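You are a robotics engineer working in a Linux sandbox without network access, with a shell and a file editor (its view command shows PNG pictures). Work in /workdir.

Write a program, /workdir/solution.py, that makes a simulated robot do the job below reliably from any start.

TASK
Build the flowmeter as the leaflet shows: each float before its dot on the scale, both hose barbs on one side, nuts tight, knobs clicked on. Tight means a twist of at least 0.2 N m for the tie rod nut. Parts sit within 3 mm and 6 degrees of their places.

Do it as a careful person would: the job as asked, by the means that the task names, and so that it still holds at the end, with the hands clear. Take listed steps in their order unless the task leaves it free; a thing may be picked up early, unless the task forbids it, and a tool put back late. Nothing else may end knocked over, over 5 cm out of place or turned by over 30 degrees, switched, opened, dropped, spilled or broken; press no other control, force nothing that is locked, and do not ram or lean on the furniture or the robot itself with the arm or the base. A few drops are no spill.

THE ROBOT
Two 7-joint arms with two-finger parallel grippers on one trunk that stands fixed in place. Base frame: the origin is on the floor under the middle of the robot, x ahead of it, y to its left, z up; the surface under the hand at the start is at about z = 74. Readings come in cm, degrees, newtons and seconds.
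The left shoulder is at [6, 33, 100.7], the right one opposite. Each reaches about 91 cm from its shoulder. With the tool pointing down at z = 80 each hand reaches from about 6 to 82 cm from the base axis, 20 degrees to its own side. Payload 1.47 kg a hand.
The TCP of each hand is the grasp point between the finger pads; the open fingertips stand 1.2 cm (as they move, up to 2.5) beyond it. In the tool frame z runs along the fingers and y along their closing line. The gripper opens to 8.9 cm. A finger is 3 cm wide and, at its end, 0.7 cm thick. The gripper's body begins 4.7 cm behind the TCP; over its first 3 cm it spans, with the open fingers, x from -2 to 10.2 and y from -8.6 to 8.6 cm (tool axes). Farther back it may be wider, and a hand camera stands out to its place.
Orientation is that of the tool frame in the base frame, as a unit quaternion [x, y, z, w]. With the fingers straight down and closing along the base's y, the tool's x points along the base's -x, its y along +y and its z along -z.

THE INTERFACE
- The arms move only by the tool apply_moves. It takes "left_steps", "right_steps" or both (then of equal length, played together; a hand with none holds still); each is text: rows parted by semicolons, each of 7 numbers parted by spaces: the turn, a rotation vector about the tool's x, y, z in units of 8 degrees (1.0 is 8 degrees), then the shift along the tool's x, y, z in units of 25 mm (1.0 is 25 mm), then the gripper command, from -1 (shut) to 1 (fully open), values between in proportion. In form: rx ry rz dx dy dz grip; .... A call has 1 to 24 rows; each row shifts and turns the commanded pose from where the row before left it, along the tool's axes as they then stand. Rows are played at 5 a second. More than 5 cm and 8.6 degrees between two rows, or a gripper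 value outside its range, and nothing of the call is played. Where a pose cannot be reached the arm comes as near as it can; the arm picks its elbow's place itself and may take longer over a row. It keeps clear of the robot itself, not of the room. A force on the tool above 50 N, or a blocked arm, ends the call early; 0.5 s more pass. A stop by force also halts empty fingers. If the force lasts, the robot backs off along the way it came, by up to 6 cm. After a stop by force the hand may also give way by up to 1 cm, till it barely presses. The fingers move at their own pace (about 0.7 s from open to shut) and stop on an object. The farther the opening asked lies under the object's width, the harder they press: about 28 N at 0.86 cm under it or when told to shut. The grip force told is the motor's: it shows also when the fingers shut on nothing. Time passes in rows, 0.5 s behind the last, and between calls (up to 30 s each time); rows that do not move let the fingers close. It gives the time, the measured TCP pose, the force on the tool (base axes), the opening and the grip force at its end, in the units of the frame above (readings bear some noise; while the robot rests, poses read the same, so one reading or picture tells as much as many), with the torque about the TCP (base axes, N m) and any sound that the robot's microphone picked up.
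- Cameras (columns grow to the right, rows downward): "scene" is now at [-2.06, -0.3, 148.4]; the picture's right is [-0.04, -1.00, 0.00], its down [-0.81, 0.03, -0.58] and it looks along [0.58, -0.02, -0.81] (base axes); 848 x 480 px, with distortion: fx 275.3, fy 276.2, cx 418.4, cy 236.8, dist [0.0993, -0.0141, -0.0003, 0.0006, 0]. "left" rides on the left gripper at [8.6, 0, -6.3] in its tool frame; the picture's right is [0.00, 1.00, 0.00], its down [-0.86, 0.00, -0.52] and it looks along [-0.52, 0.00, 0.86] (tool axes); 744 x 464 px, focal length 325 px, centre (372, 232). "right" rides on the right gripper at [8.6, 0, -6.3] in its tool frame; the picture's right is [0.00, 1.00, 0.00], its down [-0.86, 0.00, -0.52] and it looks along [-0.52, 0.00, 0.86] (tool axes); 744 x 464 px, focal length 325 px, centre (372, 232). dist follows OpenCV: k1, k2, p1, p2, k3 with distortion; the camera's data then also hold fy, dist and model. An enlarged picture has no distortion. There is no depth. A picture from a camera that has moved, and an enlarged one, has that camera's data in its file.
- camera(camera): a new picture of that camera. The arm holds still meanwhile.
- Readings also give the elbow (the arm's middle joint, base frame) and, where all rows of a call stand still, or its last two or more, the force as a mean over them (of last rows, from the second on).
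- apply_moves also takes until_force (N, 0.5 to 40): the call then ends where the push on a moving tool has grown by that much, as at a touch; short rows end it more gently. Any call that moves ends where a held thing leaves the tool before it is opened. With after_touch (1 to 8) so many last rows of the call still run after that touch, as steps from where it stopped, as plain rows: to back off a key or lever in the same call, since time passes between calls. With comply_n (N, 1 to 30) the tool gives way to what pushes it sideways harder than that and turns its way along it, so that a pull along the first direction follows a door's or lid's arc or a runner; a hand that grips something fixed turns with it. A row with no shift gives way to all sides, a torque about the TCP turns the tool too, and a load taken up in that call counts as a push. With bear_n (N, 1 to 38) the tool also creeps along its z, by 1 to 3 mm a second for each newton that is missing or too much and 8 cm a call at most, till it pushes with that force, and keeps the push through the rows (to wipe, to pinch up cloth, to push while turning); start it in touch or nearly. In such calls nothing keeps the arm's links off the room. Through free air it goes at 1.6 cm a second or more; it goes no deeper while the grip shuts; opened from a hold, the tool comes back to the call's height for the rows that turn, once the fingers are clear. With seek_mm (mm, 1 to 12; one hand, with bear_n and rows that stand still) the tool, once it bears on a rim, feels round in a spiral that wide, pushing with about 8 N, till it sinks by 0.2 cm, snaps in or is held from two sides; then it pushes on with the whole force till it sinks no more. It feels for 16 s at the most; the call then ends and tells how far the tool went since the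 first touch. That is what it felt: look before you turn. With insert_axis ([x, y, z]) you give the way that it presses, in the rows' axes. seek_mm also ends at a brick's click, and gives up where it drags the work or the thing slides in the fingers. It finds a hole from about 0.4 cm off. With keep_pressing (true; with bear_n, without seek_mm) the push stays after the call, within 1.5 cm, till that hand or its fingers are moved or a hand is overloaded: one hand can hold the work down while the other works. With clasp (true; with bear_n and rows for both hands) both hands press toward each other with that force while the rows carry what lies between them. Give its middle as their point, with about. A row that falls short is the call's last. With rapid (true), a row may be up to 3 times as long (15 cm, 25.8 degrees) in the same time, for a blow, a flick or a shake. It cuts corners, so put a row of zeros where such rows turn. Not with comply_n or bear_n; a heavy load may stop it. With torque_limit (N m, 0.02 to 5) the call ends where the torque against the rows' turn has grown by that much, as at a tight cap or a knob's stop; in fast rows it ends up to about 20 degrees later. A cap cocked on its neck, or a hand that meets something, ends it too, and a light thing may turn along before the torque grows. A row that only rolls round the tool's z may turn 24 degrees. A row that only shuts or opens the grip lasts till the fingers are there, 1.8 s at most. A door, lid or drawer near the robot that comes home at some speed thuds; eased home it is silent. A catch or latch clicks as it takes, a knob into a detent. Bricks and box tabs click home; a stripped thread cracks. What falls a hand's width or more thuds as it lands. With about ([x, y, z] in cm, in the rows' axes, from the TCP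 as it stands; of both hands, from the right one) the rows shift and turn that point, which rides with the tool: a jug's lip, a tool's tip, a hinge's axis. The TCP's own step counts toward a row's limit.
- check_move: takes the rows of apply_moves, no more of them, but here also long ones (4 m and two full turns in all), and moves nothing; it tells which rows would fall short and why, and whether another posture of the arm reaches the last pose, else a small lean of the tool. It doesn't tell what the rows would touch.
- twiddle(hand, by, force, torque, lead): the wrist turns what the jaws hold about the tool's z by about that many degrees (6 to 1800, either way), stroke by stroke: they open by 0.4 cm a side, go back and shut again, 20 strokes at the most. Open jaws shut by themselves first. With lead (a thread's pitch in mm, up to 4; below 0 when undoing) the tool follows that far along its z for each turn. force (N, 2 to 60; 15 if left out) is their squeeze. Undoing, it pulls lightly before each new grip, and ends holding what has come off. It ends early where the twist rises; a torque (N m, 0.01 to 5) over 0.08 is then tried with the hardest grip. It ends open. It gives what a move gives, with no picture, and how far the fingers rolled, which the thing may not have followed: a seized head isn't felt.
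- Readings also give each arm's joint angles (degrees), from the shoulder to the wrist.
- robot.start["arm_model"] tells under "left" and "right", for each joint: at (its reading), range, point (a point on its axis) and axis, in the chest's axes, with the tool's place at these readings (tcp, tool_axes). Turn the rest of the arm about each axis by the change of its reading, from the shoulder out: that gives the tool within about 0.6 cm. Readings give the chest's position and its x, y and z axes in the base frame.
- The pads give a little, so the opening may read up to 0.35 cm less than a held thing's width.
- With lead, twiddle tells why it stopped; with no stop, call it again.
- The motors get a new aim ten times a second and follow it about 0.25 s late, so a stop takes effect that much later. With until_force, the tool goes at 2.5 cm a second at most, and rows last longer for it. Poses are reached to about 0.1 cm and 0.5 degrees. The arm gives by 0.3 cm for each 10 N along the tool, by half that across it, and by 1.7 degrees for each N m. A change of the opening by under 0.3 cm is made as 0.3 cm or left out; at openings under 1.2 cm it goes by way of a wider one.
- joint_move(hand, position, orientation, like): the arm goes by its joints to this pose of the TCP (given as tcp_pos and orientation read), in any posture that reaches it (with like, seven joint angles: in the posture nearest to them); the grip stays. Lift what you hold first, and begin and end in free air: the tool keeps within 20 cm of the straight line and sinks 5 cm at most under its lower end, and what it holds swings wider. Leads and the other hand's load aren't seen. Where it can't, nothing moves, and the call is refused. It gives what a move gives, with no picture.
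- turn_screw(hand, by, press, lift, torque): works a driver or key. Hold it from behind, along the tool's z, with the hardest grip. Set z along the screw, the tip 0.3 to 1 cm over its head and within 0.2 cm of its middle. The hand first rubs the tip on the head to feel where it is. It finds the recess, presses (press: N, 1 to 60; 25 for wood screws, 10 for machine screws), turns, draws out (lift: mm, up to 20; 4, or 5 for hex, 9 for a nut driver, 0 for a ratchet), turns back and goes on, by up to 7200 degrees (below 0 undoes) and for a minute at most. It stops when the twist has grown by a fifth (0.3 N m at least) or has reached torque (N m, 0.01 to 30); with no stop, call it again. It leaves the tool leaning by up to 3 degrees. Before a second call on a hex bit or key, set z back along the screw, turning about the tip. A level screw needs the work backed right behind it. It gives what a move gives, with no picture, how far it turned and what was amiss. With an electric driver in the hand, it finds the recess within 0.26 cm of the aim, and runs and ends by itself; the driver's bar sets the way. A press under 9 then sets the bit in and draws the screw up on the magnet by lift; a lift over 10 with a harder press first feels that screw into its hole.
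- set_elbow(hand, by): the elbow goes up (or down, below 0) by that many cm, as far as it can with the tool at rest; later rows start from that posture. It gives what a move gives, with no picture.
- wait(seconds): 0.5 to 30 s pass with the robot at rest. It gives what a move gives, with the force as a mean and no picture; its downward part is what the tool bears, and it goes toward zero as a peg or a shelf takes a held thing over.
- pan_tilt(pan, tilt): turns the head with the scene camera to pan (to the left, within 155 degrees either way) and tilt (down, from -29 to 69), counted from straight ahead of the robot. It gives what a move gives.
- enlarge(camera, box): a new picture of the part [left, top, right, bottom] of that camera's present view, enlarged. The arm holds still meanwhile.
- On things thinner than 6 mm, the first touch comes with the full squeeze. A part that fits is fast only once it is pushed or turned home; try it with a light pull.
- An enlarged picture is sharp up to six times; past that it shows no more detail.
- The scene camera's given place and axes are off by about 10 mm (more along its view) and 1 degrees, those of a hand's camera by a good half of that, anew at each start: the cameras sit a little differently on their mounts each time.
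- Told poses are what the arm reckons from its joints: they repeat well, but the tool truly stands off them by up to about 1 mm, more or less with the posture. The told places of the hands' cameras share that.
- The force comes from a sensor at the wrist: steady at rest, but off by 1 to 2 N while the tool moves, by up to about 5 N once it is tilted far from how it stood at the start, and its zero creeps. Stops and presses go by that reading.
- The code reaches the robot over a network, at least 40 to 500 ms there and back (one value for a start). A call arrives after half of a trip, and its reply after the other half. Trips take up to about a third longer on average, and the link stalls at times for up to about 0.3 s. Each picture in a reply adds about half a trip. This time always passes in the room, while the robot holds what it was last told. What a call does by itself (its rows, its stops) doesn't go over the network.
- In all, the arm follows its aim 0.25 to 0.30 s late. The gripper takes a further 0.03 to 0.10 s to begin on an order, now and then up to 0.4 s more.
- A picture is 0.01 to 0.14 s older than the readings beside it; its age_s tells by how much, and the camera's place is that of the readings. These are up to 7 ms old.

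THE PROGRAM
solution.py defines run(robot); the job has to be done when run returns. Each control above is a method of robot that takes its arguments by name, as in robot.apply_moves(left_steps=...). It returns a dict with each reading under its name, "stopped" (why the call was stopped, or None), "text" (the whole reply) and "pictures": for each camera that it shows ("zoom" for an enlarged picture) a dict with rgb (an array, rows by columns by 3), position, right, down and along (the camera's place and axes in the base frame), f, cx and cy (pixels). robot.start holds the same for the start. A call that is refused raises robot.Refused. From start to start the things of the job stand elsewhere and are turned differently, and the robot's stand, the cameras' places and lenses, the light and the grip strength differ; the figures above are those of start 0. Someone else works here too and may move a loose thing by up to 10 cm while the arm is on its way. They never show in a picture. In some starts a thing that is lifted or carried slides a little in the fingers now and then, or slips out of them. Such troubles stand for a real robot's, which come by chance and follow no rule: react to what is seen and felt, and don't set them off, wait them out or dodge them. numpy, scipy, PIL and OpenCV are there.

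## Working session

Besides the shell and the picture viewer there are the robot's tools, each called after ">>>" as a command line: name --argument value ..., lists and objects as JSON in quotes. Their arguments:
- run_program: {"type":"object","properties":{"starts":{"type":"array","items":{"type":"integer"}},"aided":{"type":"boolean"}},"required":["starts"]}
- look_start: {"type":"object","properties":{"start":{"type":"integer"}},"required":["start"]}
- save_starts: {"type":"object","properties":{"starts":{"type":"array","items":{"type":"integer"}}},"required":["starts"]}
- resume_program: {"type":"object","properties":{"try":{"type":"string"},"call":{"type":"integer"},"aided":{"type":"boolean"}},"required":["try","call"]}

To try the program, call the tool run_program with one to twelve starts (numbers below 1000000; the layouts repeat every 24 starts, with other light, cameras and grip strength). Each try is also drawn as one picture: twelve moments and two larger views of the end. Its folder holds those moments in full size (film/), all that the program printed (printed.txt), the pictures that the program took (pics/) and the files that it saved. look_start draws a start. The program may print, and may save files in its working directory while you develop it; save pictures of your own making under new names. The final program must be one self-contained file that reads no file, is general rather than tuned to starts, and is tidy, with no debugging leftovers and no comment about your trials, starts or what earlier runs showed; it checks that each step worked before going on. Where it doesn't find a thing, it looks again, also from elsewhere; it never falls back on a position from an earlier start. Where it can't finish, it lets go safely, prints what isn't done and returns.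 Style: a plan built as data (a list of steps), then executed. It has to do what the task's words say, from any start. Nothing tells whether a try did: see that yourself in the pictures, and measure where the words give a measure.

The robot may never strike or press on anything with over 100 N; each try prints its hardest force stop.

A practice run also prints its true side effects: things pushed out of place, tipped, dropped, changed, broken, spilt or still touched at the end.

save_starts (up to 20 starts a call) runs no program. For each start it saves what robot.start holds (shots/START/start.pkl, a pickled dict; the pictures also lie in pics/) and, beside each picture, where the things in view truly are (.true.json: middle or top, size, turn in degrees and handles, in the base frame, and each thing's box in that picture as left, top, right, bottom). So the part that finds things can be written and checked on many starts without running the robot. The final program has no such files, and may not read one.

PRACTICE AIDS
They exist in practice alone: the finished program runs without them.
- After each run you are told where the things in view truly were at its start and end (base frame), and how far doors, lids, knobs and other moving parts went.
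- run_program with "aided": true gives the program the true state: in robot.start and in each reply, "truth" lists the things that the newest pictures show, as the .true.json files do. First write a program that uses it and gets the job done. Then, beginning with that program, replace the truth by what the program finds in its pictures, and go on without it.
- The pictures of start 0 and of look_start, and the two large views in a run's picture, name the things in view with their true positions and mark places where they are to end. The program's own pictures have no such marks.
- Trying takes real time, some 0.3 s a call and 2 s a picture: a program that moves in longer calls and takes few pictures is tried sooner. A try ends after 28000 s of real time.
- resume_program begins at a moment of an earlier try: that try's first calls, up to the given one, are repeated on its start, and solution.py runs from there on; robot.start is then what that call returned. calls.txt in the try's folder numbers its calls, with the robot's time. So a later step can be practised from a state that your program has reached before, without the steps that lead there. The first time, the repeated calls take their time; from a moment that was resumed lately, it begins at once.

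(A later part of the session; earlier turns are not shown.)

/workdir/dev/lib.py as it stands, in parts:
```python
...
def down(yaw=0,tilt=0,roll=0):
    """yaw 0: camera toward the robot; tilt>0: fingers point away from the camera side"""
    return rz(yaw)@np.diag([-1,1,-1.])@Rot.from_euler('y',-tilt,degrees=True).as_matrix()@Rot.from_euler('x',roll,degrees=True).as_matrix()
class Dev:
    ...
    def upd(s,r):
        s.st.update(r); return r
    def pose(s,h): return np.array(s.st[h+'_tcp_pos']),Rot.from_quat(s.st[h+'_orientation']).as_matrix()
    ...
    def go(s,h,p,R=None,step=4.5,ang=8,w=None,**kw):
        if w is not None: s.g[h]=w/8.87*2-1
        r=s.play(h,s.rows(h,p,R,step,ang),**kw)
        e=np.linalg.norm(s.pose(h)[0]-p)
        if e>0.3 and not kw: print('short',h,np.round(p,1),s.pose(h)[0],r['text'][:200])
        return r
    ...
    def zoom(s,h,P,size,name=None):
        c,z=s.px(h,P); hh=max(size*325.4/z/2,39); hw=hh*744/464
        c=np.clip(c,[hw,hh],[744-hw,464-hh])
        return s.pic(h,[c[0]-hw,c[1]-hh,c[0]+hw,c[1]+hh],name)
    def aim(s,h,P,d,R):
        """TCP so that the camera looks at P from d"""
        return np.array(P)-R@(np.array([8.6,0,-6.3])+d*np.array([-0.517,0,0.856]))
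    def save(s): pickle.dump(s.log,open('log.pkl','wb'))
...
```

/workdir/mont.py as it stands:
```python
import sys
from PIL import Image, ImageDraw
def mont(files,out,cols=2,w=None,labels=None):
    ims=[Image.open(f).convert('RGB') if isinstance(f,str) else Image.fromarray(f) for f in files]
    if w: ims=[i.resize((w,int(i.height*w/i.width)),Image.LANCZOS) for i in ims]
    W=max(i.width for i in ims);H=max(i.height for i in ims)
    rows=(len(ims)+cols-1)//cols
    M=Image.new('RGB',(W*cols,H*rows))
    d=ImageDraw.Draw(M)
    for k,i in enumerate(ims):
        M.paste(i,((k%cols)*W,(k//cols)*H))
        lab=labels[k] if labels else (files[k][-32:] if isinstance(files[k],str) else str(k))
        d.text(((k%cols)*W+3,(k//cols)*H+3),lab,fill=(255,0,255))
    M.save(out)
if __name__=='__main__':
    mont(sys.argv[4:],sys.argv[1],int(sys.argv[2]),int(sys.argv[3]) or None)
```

```bash
cd /workdir; grep -v STOP runs/006_start0/printed.txt | cut -c1-110; cat > dev/an2.py <<'E'
import pickle,numpy as np,cv2,sys
sys.path.insert(0,'.')
from mont import mont
from scipy.spatial.transform import Rotation as Rot
log=pickle.load(open('runs/006_start0/log.pkl','rb'))
def proj(p,P):
    Q=np.asarray(P,float)-p['position']; z=Q@p['along']
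    return np.stack([p['cx']+p['f']*(Q@p['right'])/z,p['cy']+p['f']*(Q@p['down'])/z],-1)
ims=[];labs=[]
for e in log:
    if e['cam']!='scene': continue
    p=e['pic'];t=np.array(e['state']['left_tcp_pos']);R=Rot.from_quat(e['state']['left_orientation']).as_matrix()
    ax=0 if 'side' in e['name'] else 1
    s=20
    a,b=np.meshgrid(np.arange(-12*s,13*s)/s,np.arange(-20*s,5*s)/s)
    P=t+a[...,None]*R[:,ax]+b[...,None]*R[:,2]
    uv=proj(p,P).astype(np.float32)
    im=cv2.remap(p['rgb'],uv[...,0],uv[...,1],cv2.INTER_CUBIC)
    im=(255*(im/255.)**0.7).astype(np.uint8)
    for k in range(-20,14,2):
        for j in range(-20,6,2):
            cv2.circle(im,((k+12)*s,(j+20)*s),2 if k and j else 3,(255,0,0) if k and j else (0,0,255),-1)
    ims.append(im);labs.append(e['name'])
mont(ims[:2]+ims[3:],'tmp/a.png',3,None,labs[:2]+labs[3:])
mont([e['pic']['rgb'] for e in log if e['cam']=='left'],'tmp/b.png',2,600)
E
python3 dev/an2.py
```

```text
[[-0.74216406 -0.00343829 -0.67020944]
 [-0.00463273  0.99998927  0.        ]
 [ 0.67020225  0.0031049  -0.74217202]]
 t5.6 [42.02, -0.01, 99.96] F [-0.2, 0.5, -0.7] M [-0.06, 0.01, 0.07] w 8.87 gf 0.0 None []
 t7.3 [42.02, -0.01, 99.98] F [-0.3, 0.6, -0.7] M [-0.07, 0.0, 0.08] w 4.03 gf 0.1 None []
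 t8.6 [42.02, -0.01, 99.97] F [-0.3, 0.5, -0.7] M [-0.06, 0.0, 0.06] w 2.03 gf 0.1 None []
 t9.9 [42.02, -0.01, 99.97] F [-0.4, 0.5, -0.6] M [-0.06, -0.03, 0.06] w 0.0 gf 20.2 None []
 t13.2 [42.05, -0.07, 100.05] F [-0.5, 0.2, 0.1] M [-0.04, -0.1, 0.04] w 0.0 gf 20.8 None []
 t17.7 [42.0, -0.04, 100.0] F [-0.3, 0.3, -0.5] M [-0.04, -0.02, 0.04] w 3.01 gf 0.0 None []
touch t31.8 [31.05, 4.97, 75.25] F [0.6, 0.3, 0.3] M [0.0, 0.06, -0.01] w 8.87 gf 0.5 stopped in row 17 (left 
    t32.9 [31.04, 4.97, 75.26] F [0.4, 0.2, 0.0] M [0.0, 0.04, -0.01] w 8.87 gf 0.4 None []
touch t38.1 [31.02, 4.94, 76.13] F [0.0, 0.3, 0.0] M [-0.04, -0.01, 0.0] w 5.96 gf 0.0 stopped in row 12 (left
    t39.2 [31.01, 4.96, 76.12] F [0.0, 0.4, -0.1] M [-0.06, 0.0, 0.0] w 5.99 gf 0.0 None []
touch t44.0 [30.96, 5.07, 76.4] F [0.3, 0.3, 0.1] M [-0.05, 0.03, 0.0] w 4.0 gf 0.0 stopped in row 10 (left ha
    t45.0 [30.95, 5.07, 76.41] F [0.2, 0.3, 0.2] M [-0.04, 0.02, 0.0] w 4.0 gf 0.1 None []
touch t49.8 [31.05, 4.93, 76.49] F [0.0, -0.1, 0.2] M [-0.02, 0.03, 0.0] w 3.01 gf 0.0 stopped in row 10 (left
    t50.9 [31.05, 4.94, 76.49] F [0.1, 0.0, 0.0] M [0.0, 0.01, -0.01] w 3.01 gf 0.1 None []
touch t55.1 [30.95, 4.93, 76.52] F [0.3, 0.0, 0.4] M [-0.02, 0.07, -0.01] w 1.96 gf 0.0 stopped in row 10 (lef
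    t56.2 [30.94, 4.94, 76.52] F [0.5, -0.1, 0.3] M [0.01, 0.06, -0.01] w 2.0 gf 0.0 None []
touch t60.3 [31.02, 4.92, 76.49] F [0.2, -0.2, 0.4] M [0.01, 0.02, -0.01] w 1.15 gf 0.1 stopped in row 9 (left
    t61.4 [31.01, 4.92, 76.5] F [0.3, 0.0, 0.3] M [0.0, 0.03, -0.01] w 1.15 gf 0.1 None []
touch t65.6 [30.99, 5.05, 76.43] F [0.1, -0.1, 0.5] M [0.0, 0.01, -0.01] w 0.0 gf 22.8 stopped in row 10 (left
    t66.7 [31.0, 5.04, 76.45] F [0.0, -0.1, 0.3] M [0.01, 0.0, 0.0] w 0.0 gf 22.5 None []
```

View /workdir/tmp/a.png

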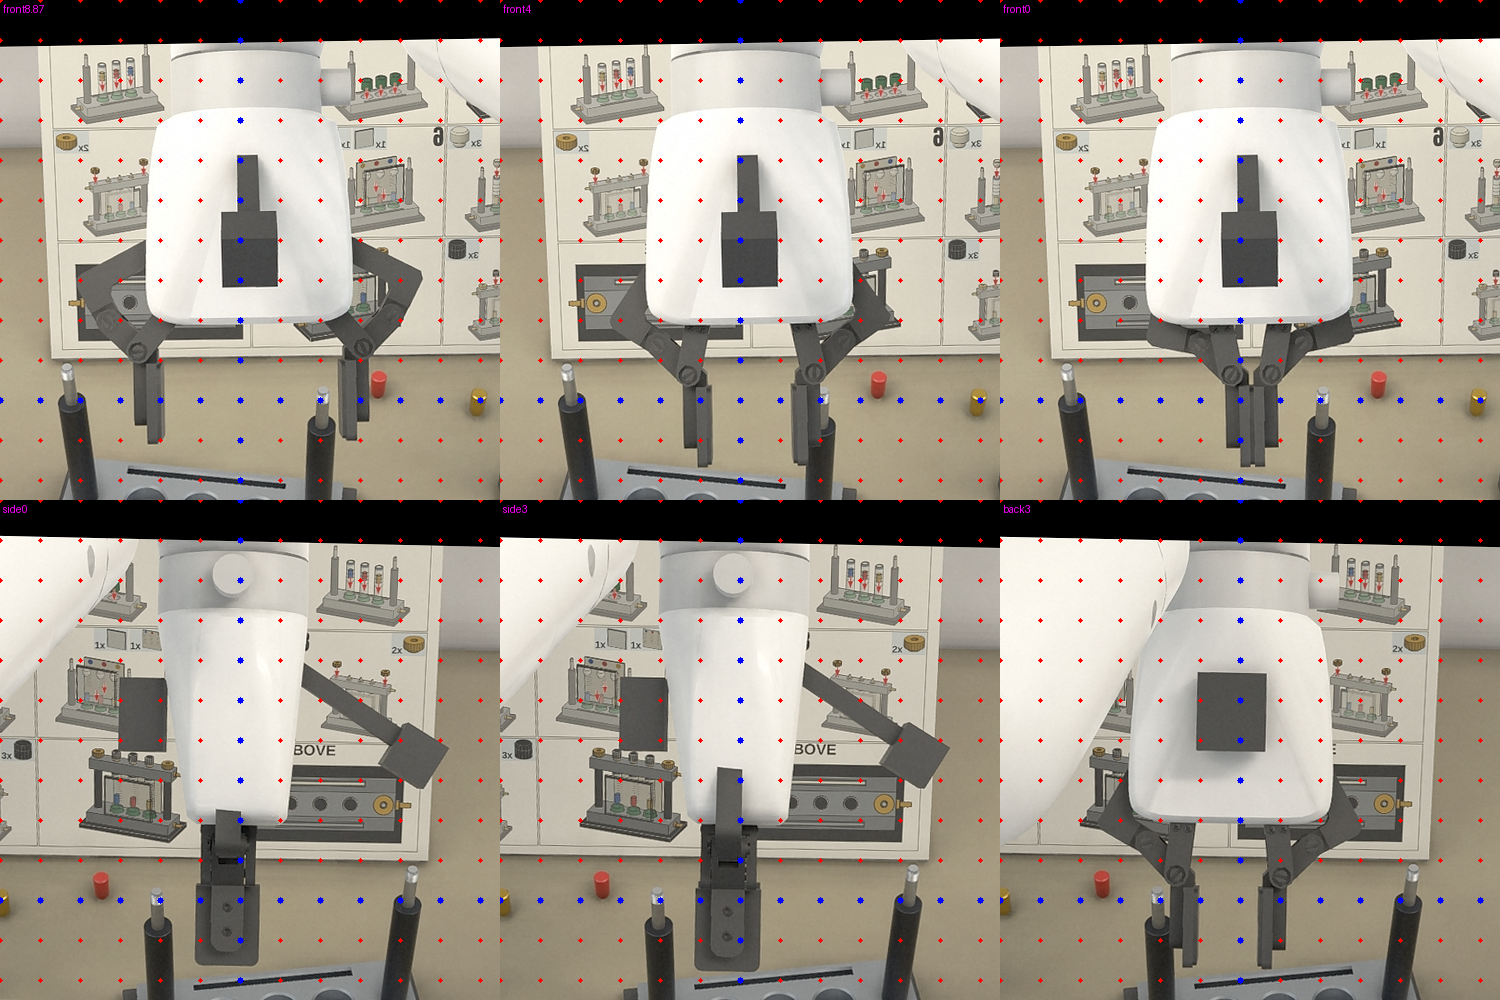

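View /workdir/tmp/b.png

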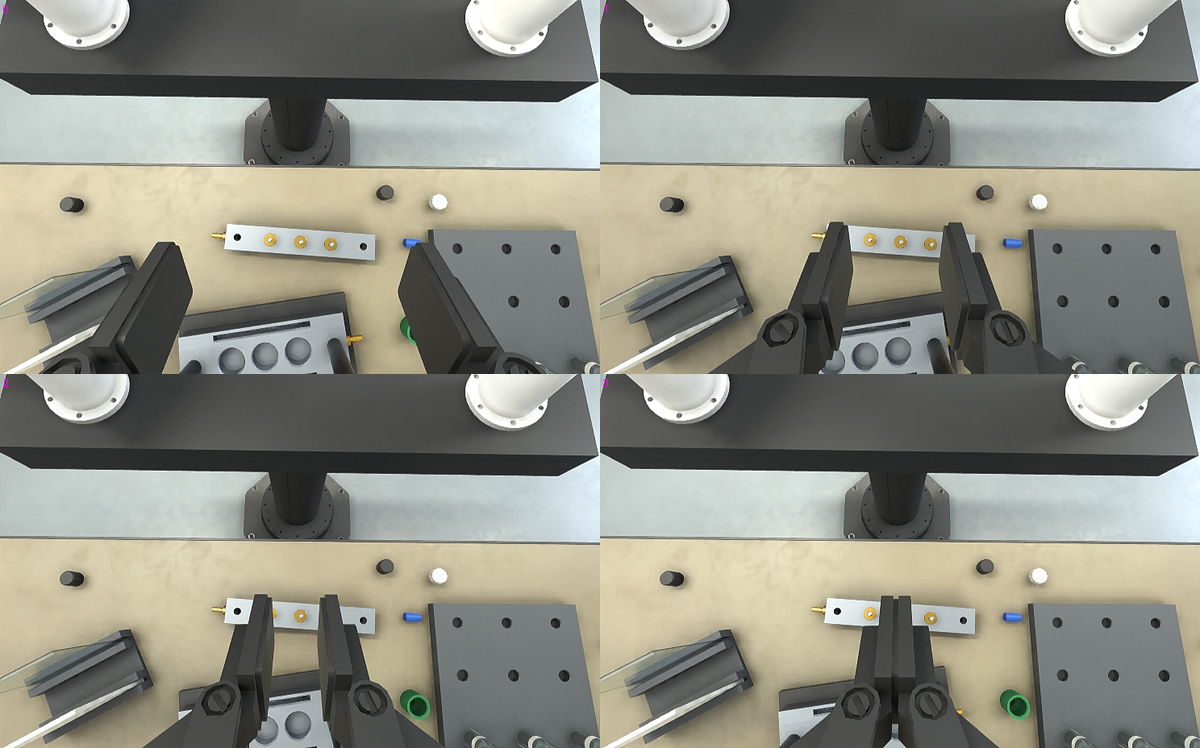

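```bash
cd /workdir
cat > dev/e3.py <<'E'
def run(robot):
    d=Dev(robot)
    d.go('right',[35,-45,105],down())
    L='left'
    def look(h,P,dist,R,size,name):
        p=d.aim(h,P,dist,R)
        d.go(h,[*d.pose(h)[0][:2],max(100,d.pose(h)[0][2])]); d.go(h,[p[0],p[1],max(p[2],100)],R); d.go(h,p,R)
        d.upd(robot.wait(seconds=0.5))
        d.zoom(h,P,size,name); print(name,d.st[h+'_joint angles'],d.st[h+'_elbow'])
    B=[53.6,1.3,79]
    for yaw,tilt in ((0,-10),(0,20),(-60,0),(-120,0),(-180,0),(-180,-25),(-90,-20),(0,0)):
        look(L,B,30,down(yaw,tilt),20,'base')
        d.zoom(L,[53.6,1.8,77],8,'basez')
    for yaw,tilt in ((0,0),(-90,0),(-180,0),(-90,-25),(0,0)):
        look(L,[35.3,-5.1,76],27,down(yaw,tilt),20,'block')
    for P,n in (([40.8,3,74.9],'stop'),([36,12.1,75.1],'blue'),([25,11.7,75.1],'cup')):
        for yaw,tilt in ((-60,35),(-60,-15)):
            look(L,P,19,down(yaw,tilt),4.5,n)
    for yaw,tilt in ((0,40),(-60,0),(-120,-10)):
        look(L,[50.9,32.4,80.7],25,down(yaw,tilt),18,'tubes')
    d.save()
E
cat dev/lib.py dev/e3.py > solution.py
```

```text
(no output)
```

>>> run_program --starts '[3]' --aided true

```text
start 3: the program ran to its end; ended at 174 s after 119 calls; force stops 0; side effects: none; picture: runs/007_start3/film.png
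truly, at the start (base frame, cm): flowmeter base middle [53.6, 1.3, 82.2], turned -90.0 degrees; seal cup middle [25.0, 11.7, 75.1], turned -153.0 degrees; flow tube middle [49.9, 38.9, 80.7], turned -81.0 degrees; blue float middle [36.0, 12.1, 75.1], turned 35.0 degrees; float stop middle [40.8, 3.0, 74.9], turned 118.0 degrees; seal cup middle [73.9, -17.9, 75.1], turned -105.0 degrees; flow tube middle [50.9, 32.4, 80.7], turned -81.0 degrees; red float middle [25.3, 17.9, 75.1], turned -150.0 degrees; float stop middle [44.7, 7.6, 74.9], turned -24.0 degrees; seal cup middle [40.4, -36.7, 75.1], turned -82.0 degrees; flow tube middle [51.9, 26.0, 80.7], turned -81.0 degrees; gold float middle [31.0, 10.4, 75.1], turned -89.0 degrees; float stop middle [30.8, 14.5, 74.9], turned -33.0 degrees; scale plate middle [55.8, -21.2, 79.9], turned -84.0 degrees; tube guard middle [50.2, -21.8, 79.9], turned -84.0 degrees; valve block middle [35.3, -5.1, 75.9], turned -178.0 degrees
truly, at the end (base frame, cm): flowmeter base middle [53.6, 1.3, 82.2], turned -90.0 degrees; seal cup middle [25.0, 11.7, 75.1], turned -153.0 degrees; flow tube middle [49.9, 38.9, 80.7], turned -81.0 degrees; blue float middle [36.0, 12.1, 75.1], turned 35.0 degrees; float stop middle [40.8, 3.0, 74.9], turned 118.0 degrees; seal cup middle [73.9, -17.9, 75.1], turned -105.0 degrees; flow tube middle [50.9, 32.4, 80.7], turned -81.0 degrees; red float middle [25.3, 17.9, 75.1], turned -150.0 degrees; float stop middle [44.7, 7.6, 74.9], turned -24.0 degrees; seal cup middle [40.4, -36.7, 75.1], turned -82.0 degrees; flow tube middle [51.9, 26.0, 80.7], turned -81.0 degrees; gold float middle [31.0, 10.4, 75.1], turned -89.0 degrees; float stop middle [30.8, 14.5, 74.9], turned -33.0 degrees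; scale plate middle [55.8, -21.2, 79.9], turned -84.0 degrees; tube guard middle [50.2, -21.8, 79.9], turned -84.0 degrees; valve block middle [35.3, -5.1, 75.9], turned -178.0 degrees
9.32]
left_orientation: [0.726, 0.678, 0.08, -0.08]
left_force: [-0.3, 0.0, 0.6]
left_moment: [-0.01, -0.05, 0.01]
left_width: 8.88
left_gripper_force: 0.1
l
block [175.2, -71.1, -69.2, 95.8, -66.5, 120.5, -175.4] [33.4, 30.4, 112.0]
block [160.2, -67.2, -74.8, 119.4, -62.7, 91.2, -76.7] [32.6, 37.19, 113.31]
stop [103.2, -92.0, -94.8, 158.3, -109.5, 57.9, -154.3] [17.8, 60.29, 99.2]
stop [161.0, -62.4, -94.9, 105.3, -58.5, 92.8, -157.9] [32.5, 36.61, 113.91]
short left [32.6 17.9 82.6] [32.61 17.71 88.  ] time_s: 124.3
left_tcp_pos: [32.61, 17.71, 88.0]
left_orientation: [0.474, 0.828, -0.15, 0.26]
left_force: [-0.4, -0.2, 0.0]
left_moment: [0.04, -0.02, 0.09]
left_width: 8.88
left_gripper_force: 0.0
l
blue [72.6, -115.6, -83.8, 173.2, -90.2, 81.6, -175.1] [3.01, 60.01, 88.6]
blue [137.5, -51.6, -87.7, 128.0, -52.0, 83.2, -161.2] [26.4, 44.5, 119.07]
short left [21.6 17.5 82.6] [21.6  17.41 96.16] time_s: 140.2
left_tcp_pos: [21.6, 17.41, 96.16]
left_orientation: [0.476, 0.827, -0.149, 0.259]
left_force: [-0.1, -0.1, 0.3]
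left_moment: [0.07, 0.01, 0.07]
left_width: 8.88
left_gripper_force: 0.1

cup [67.8, -116.0, -33.8, 181.2, -38.5, 80.5, -172.1] [-2.01, 60.31, 91.8]
cup [115.7, -23.9, -64.4, 146.3, -25.1, 63.1, -168.7] [14.51, 39.8, 128.4]
tubes [44.6, -85.7, -68.4, 178.8, -99.7, 58.8, -126.6] [-11.31, 56.88, 104.8]
short left [ 48.7  36.1 100. ] [47.23 35.53 99.88] time_s: 163.8
left_tcp_pos: [47.23, 35.53, 99.88]
left_orientation: [0.44, 0.897, -0.002, 0.049]
left_force: [-0.2, -0.1, 0.5]
left_moment: [0.05, 0.01, 0.02]
left_width: 8.88
left_gripper_force: 0.1

short left [48.7 36.1 95.8] [47.1  35.46 99.78] time_s: 165.8
left_tcp_pos: [47.1, 35.46, 99.78]
left_orientation: [0.437, 0.898, -0.002, 0.05]
left_force: [0.0, -0.2, 0.5]
left_moment: [0.05, 0.03, 0.02]
left_width: 8.88
left_gripper_force: 0.1
le
tubes [134.3, -115.5, -27.6, 120.6, -91.4, 150.2, -175.0] [27.6, 51.7, 92.31]
short left [ 51.7  33.8 100. ] [47.12 35.48 99.96] time_s: 170.3
left_tcp_pos: [47.12, 35.48, 99.96]
left_orientation: [0.44, 0.897, -0.005, 0.046]
left_force: [0.3, 0.0, 0.1]
left_moment: [0.02, 0.05, 0.02]
left_width: 8.88
left_gripper_force: 0.0
le
short left [51.7 33.8 96.3] [47.11 35.48 99.97] time_s: 171.5
left_tcp_pos: [47.11, 35.48, 99.97]
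left_orientation: [0.44, 0.897, -0.005, 0.046]
left_force: [0.1, 0.0, 0.3]
left_moment: [0.01, 0.04, 0.02]
left_width: 8.88
left_gripper_force: 0.1
le
tubes [133.1, -114.2, -28.8, 119.7, -89.9, 149.1, -175.2] [27.41, 52.1, 92.91]
```

```bash
cd /workdir; grep -E '^(base|block|short)' runs/007_start3/printed.txt | cut -c1-110; python3 - <<'E'
import pickle,sys
sys.path.insert(0,'.')
from mont import mont
log=pickle.load(open('runs/007_start3/log.pkl','rb'))
mont([e['pic']['rgb'] for e in log],'tmp/a.png',5,330,[f"{i} {e['name']}" for i,e in enumerate(log)])
for s in range(24):
    st=pickle.load(open(f'shots/{s}/start.pkl','rb'))
    print(s,st['left_tcp_pos'],st['left_orientation'],st['right_tcp_pos'],st['right_orientation'],st['head pan, tilt'],st['left_joint angles'][-1],st['right_joint angles'][-1],st['pictures']['left']['f'],st['pictures']['scene']['f'])
E
```

```text
base [40.8, 21.0, -9.4, 84.6, 8.8, 83.2, -149.8] [18.21, 23.61, 126.2]
base [49.8, -7.3, -2.0, 132.5, -21.9, 43.4, -117.6] [7.1, 31.99, 130.39]
base [147.6, -71.4, -71.0, 99.7, -68.2, 104.8, -166.9] [31.61, 43.4, 111.68]
short left [ 57.1   7.3 100. ] [ 51.37   7.34 100.02] time_s: 30.7
short left [57.1  7.3 98.4] [51.32  7.34 99.89] time_s: 31.9
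base [163.6, -94.0, -48.6, 93.8, -92.0, 131.8, -175.3] [35.39, 37.5, 102.1]
short left [ 60.5   1.3 100. ] [ 51.4    7.42 100.  ] time_s: 37.3
short left [60.5  1.3 98.4] [ 51.4    7.42 100.  ] time_s: 38.4
base [162.8, -93.1, -49.5, 93.8, -90.9, 130.8, -175.3] [35.3, 37.9, 102.51]
short left [ 51.7   1.3 100. ] [ 51.4    7.42 100.  ] time_s: 43.8
short left [51.7  1.3 99.5] [ 51.4    7.42 100.  ] time_s: 45.0
base [162.8, -93.1, -49.5, 93.8, -90.9, 130.8, -175.3] [35.3, 37.9, 102.51]
short left [ 53.6   1.2 100. ] [ 51.4    7.42 100.  ] time_s: 50.3
short left [53.6  1.2 99.6] [ 51.4    7.42 100.  ] time_s: 51.6
base [162.8, -93.1, -49.5, 93.8, -90.9, 130.8, -175.3] [35.3, 37.9, 102.51]
base [165.8, -90.7, -55.6, 97.4, -85.6, 124.0, -96.1] [35.5, 36.0, 103.31]
block [166.2, -83.8, -67.8, 118.2, -73.4, 106.2, -72.0] [35.2, 35.19, 105.81]
block [159.9, -93.8, -62.1, 120.0, -79.1, 116.2, -168.9] [35.21, 38.81, 101.19]
short left [ 40.7  -5.1 100. ] [35.73 -0.23 99.94] time_s: 80.8
short left [40.7 -5.1 92.8] [35.64 -0.21 99.97] time_s: 82.0
block [175.2, -99.2, -45.1, 110.1, -83.3, 135.3, -175.1] [35.71, 31.8, 99.7]
short left [ 35.3  -7.3 100. ] [35.31 -3.65 99.92] time_s: 86.9
short left [35.3 -7.3 93.5] [35.25 -3.87 99.32] time_s: 88.1
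block [175.2, -71.1, -69.2, 95.8, -66.5, 120.5, -175.4] [33.4, 30.4, 112.0]
block [160.2, -67.2, -74.8, 119.4, -62.7, 91.2, -76.7] [32.6, 37.19, 113.31]
short left [32.6 17.9 82.6] [32.61 17.71 88.  ] time_s: 124.3
short left [21.6 17.5 82.6] [21.6  17.41 96.16] time_s: 140.2
short left [ 48.7  36.1 100. ] [47.23 35.53 99.88] time_s: 163.8
short left [48.7 36.1 95.8] [47.1  35.46 99.78] time_s: 165.8
short left [ 51.7  33.8 100. ] [47.12 35.48 99.96] time_s: 170.3
short left [51.7 33.8 96.3] [47.11 35.48 99.97] time_s: 171.5
0 [37.1, 12.51, 107.2] [-0.001, 1.0, 0.0, 0.0] [43.33, -16.34, 105.61] [0.0, 1.0, 0.0, 0.001] [-2.1, 54.4] -138.4 -139.5 325.4 275.3
1 [42.81, 17.53, 102.26] [0.001, 1.0, 0.001, 0.0] [41.58, -20.49, 103.91] [0.002, 1.0, 0.0, 0.001] [-4.7, 55.1] -153.6 -138.1 325.4 311.5
2 [42.12, 19.13, 102.44] [0.0, 1.0, 0.0, 0.0] [38.21, -8.67, 105.73] [0.0, 1.0, 0.0, 0.0] [12.4, 53.6] -141.4 -141.2 325.4 293.6
3 [43.71, 15.12, 106.61] [0.0, 1.0, 0.0, 0.0] [58.25, -26.12, 99.88] [0.0, 1.0, -0.001, 0.001] [4.9, 56.8] -152.1 -145.9 325.4 273.6
4 [41.29, 20.98, 102.12] [-0.001, 1.0, 0.001, 0.001] [37.92, -9.74, 109.78] [0.001, 1.0, 0.0, 0.0] [3.7, 47.9] -135.7 -141.6 325.4 275.0
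5 [34.86, 17.84, 110.31] [0.0, 1.0, 0.0, 0.0] [44.56, -12.49, 101.23] [0.0, 1.0, 0.0, 0.0] [3.9, 56.8] -142.3 -150.4 325.4 304.4
6 [42.51, 18.17, 104.6] [0.0, 1.0, 0.0, 0.0] [42.65, -18.02, 102.92] [0.0, 1.0, 0.0, 0.0] [-14.0, 58.3] -153.9 -139.4 325.4 292.8
7 [58.4, 25.24, 99.49] [0.0, 1.0, 0.0, 0.0] [38.11, -9.05, 109.19] [0.0, 1.0, 0.0, 0.0] [-3.3, 51.0] -164.4 -141.3 325.4 319.4
8 [44.03, 14.08, 104.37] [-0.001, 1.0, -0.002, 0.0] [42.26, -18.88, 106.21] [0.0, 1.0, -0.001, 0.0] [-3.0, 51.3] -151.3 -139.0 325.4 340.4
9 [36.82, 13.33, 107.43] [0.0, 1.0, 0.0, 0.001] [42.95, -17.17, 102.3] [0.0, 1.0, 0.0, 0.001] [-2.2, 50.5] -138.5 -139.7 325.4 293.5
10 [37.29, 12.01, 108.36] [-0.001, 1.0, 0.001, 0.0] [39.43, -24.26, 109.75] [-0.002, 1.0, -0.003, 0.001] [-10.8, 49.1] -138.5 -139.4 325.4 336.4
11 [41.05, 21.31, 106.68] [0.0, 1.0, 0.0, 0.001] [43.62, -15.6, 102.43] [0.001, 1.0, 0.0, 0.0] [7.1, 50.7] -145.7 -140.9 325.4 292.9
12 [45.57, 31.66, 103.47] [-0.001, 1.0, 0.0, 0.001] [37.01, -12.71, 107.39] [-0.001, 1.0, 0.0, 0.0] [7.0, 49.6] -154.3 -138.4 325.4 343.5
13 [42.79, 17.57, 100.85] [0.0, 1.0, 0.0, -0.001] [43.35, -16.42, 100.3] [0.0, 1.0, -0.001, 0.001] [-4.5, 52.7] -153.7 -140.3 325.4 381.5
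14 [37.42, 11.5, 109.05] [0.0, 1.0, 0.0, 0.0] [44.11, -23.98, 100.86] [0.0, 1.0, 0.0, 0.0] [-3.5, 49.3] -138.6 -135.0 325.4 383.6
15 [43.05, 16.88, 100.09] [0.0, 1.0, 0.0, 0.0] [41.69, -20.08, 103.33] [-0.001, 1.0, 0.0, 0.0] [-17.9, 59.6] -153.3 -138.7 325.4 298.3
16 [46.24, -0.9, 105.58] [0.0, 1.0, 0.0, 0.0] [6.73, -73.06, 102.31] [0.001, 1.0, 0.0, 0.0] [-33.1, 49.9] -138.7 91.2 325.4 321.1
17 [49.23, 20.63, 99.83] [0.0, 1.0, 0.0, 0.001] [35.43, -16.75, 109.78] [0.0, 1.0, 0.0, 0.0] [1.0, 56.4] -145.5 -137.8 325.4 290.5
18 [36.72, 13.43, 109.36] [-0.001, 1.0, 0.001, -0.001] [40.5, -22.42, 104.53] [-0.001, 1.0, -0.002, 0.001] [-0.6, 48.1] -138.6 -138.4 325.4 294.7
19 [43.09, 16.94, 107.31] [0.0, 1.0, 0.0, 0.0] [41.86, -19.8, 104.1] [0.0, 1.0, 0.0, 0.001] [-2.6, 55.8] -153.3 -138.3 325.4 292.1
20 [38.8, 5.03, 106.68] [0.0, 1.0, -0.001, -0.001] [46.77, -34.1, 105.27] [0.0, 1.0, 0.0, 0.0] [-14.3, 55.8] -140.6 161.5 325.4 302.4
21 [43.74, 15.16, 105.2] [0.0, 1.0, 0.0, 0.0] [38.97, -24.85, 109.07] [-0.001, 1.0, -0.001, -0.001] [-7.9, 47.7] -152.1 -139.1 325.4 316.6
22 [40.65, 22.17, 110.25] [-0.002, 1.0, -0.001, 0.0] [40.86, -21.68, 103.37] [0.0, 1.0, 0.0, 0.0] [-6.7, 48.8] -156.8 -138.0 325.4 377.4
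23 [42.0, 19.37, 103.43] [-0.001, 1.0, 0.001, -0.001] [36.32, -14.61, 108.29] [0.002, 1.0, 0.0, -0.001] [-7.1, 54.0] -143.5 -139.1 325.4 285.9
```

View /workdir/tmp/a.png

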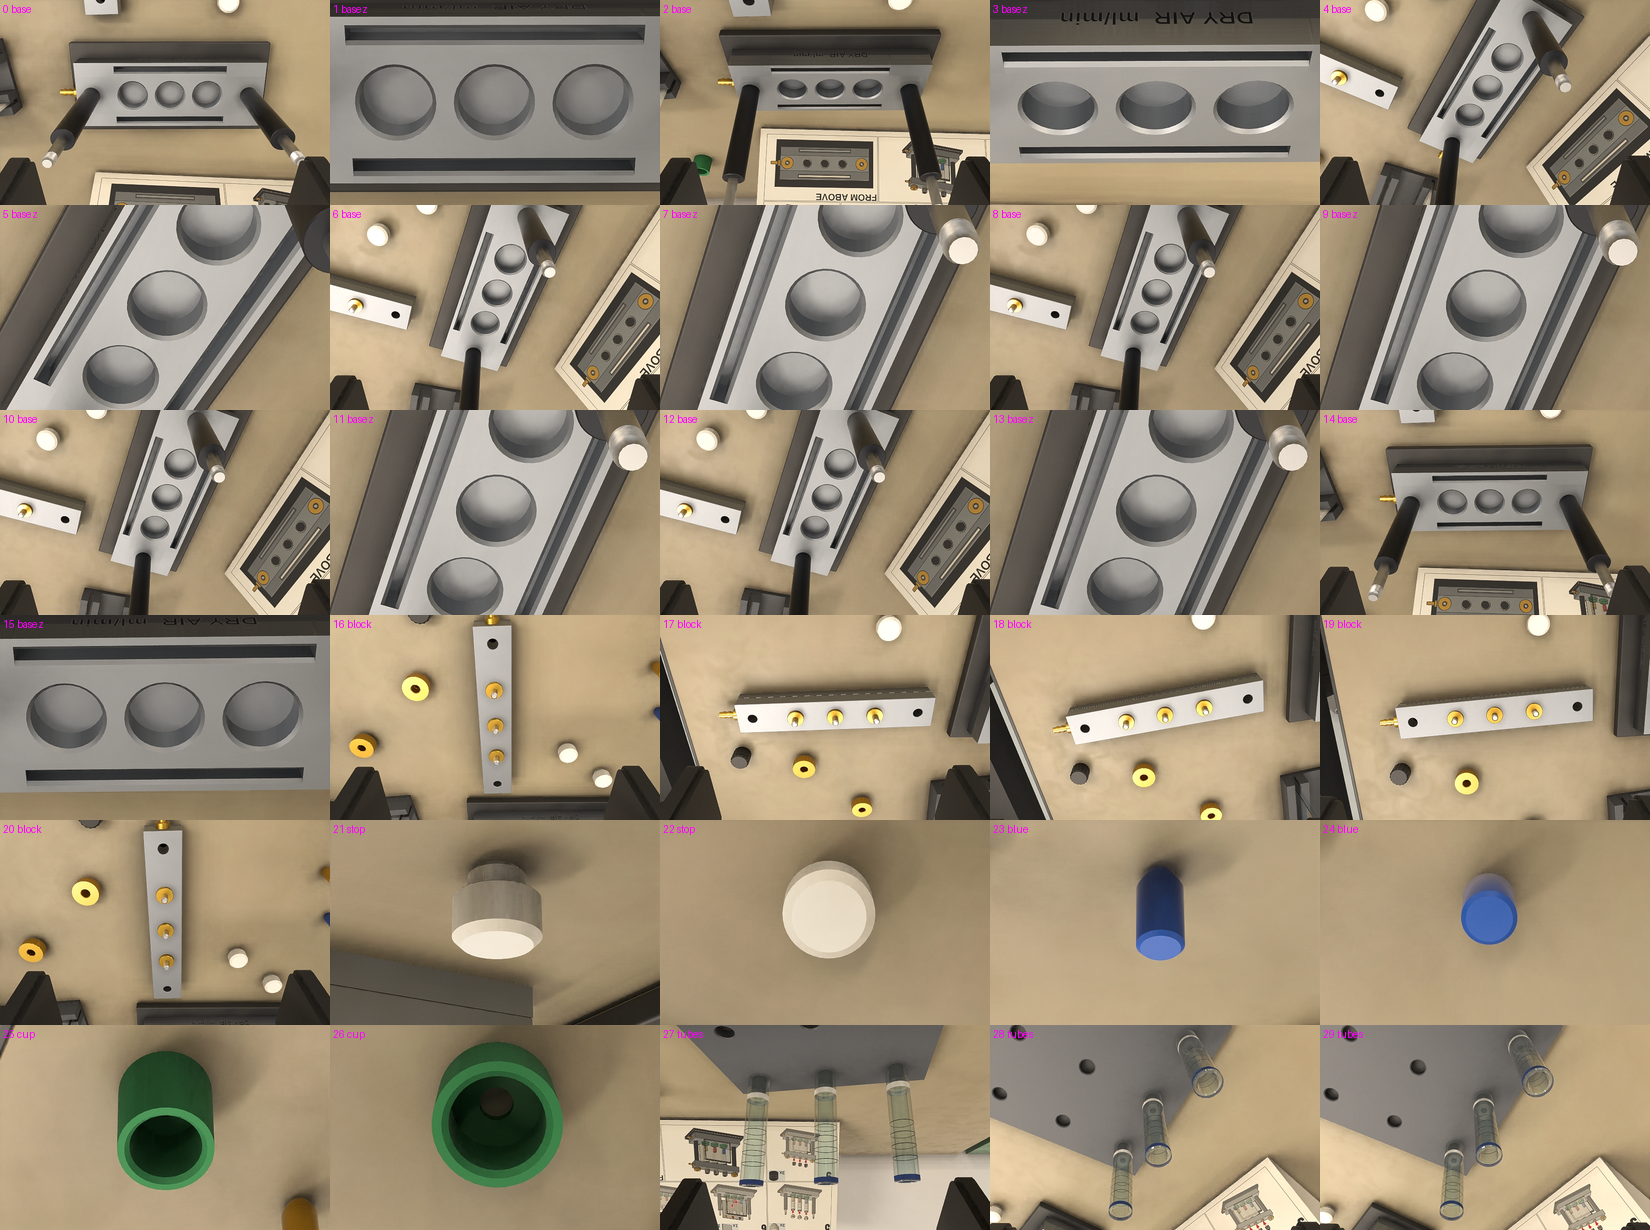

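```bash
cd /workdir; cat > dev/tri.py <<'E'
import pickle,numpy as np,json
from scipy.optimize import least_squares
from scipy.spatial.transform import Rotation as Rot
log=pickle.load(open('runs/005_start0/log.pkl','rb'))
L={e['name']:e for e in log}
def ray(n,uv):
    p=L[n]['pic']; d=p['along']+p['right']*(uv[0]-p['cx'])/p['f']+p['down']*(uv[1]-p['cy'])/p['f']; return p['position'],d/np.linalg.norm(d)
def tri(*obs):
    A=0;b=0
    for n,uv in obs:
        c,d=ray(n,uv); M=np.eye(3)-np.outer(d,d); A=A+M;b=b+M@c
    return np.linalg.solve(A,b)
def plane(n,uv,z):
    c,d=ray(n,uv); return c+d*(z-c[2])/d[2]
a=np.radians(98);R=np.array([[np.cos(a),np.sin(a),0],[-np.sin(a),np.cos(a),0],[0,0,1]])
loc=lambda P:np.round(R@(P-[53.4,-3,74]),2)
T,S='base top','base side'
for nm,u1,u2 in [('foot top',(51,118),(841-744,44)),('man1',(64,163),(871-744,109)),('man2',(611,86),(1321-744,76)),('p1',(242,236),(1018-744,138)),('p2',(350,221),(1101-744,133)),('p3',(458,206),(1184-744,127)),('slot a',(177,158),(960-744,108)),('slot b',(499,112),(1225-744,89)),('slot c',(206,328),(997-744,173)),('rodtop',(706,276),(1308-744,417)),('shoulder',(662,246),(1301-744,336)),('barb',(668,172),(1359-744,94))]:
    print(nm,loc(tri((T,u1),(S,u2))))
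E
python3 dev/tri.py
```

```text
foot top [-11.15   5.33   0.94]
man1 [-10.21   3.76   3.25]
man2 [8.73 3.76 3.39]
p1 [-4.58  0.33  3.11]
p2 [-0.71  0.34  3.17]
p3 [3.08 0.34 3.18]
slot a [-6.32  3.4   3.3 ]
slot b [4.89 3.42 3.41]
slot c [-6.44 -2.8   3.13]
rodtop [ 7.33  0.15 16.06]
shoulder [ 7.33  0.21 12.94]
barb [10.79  0.34  2.15]
```

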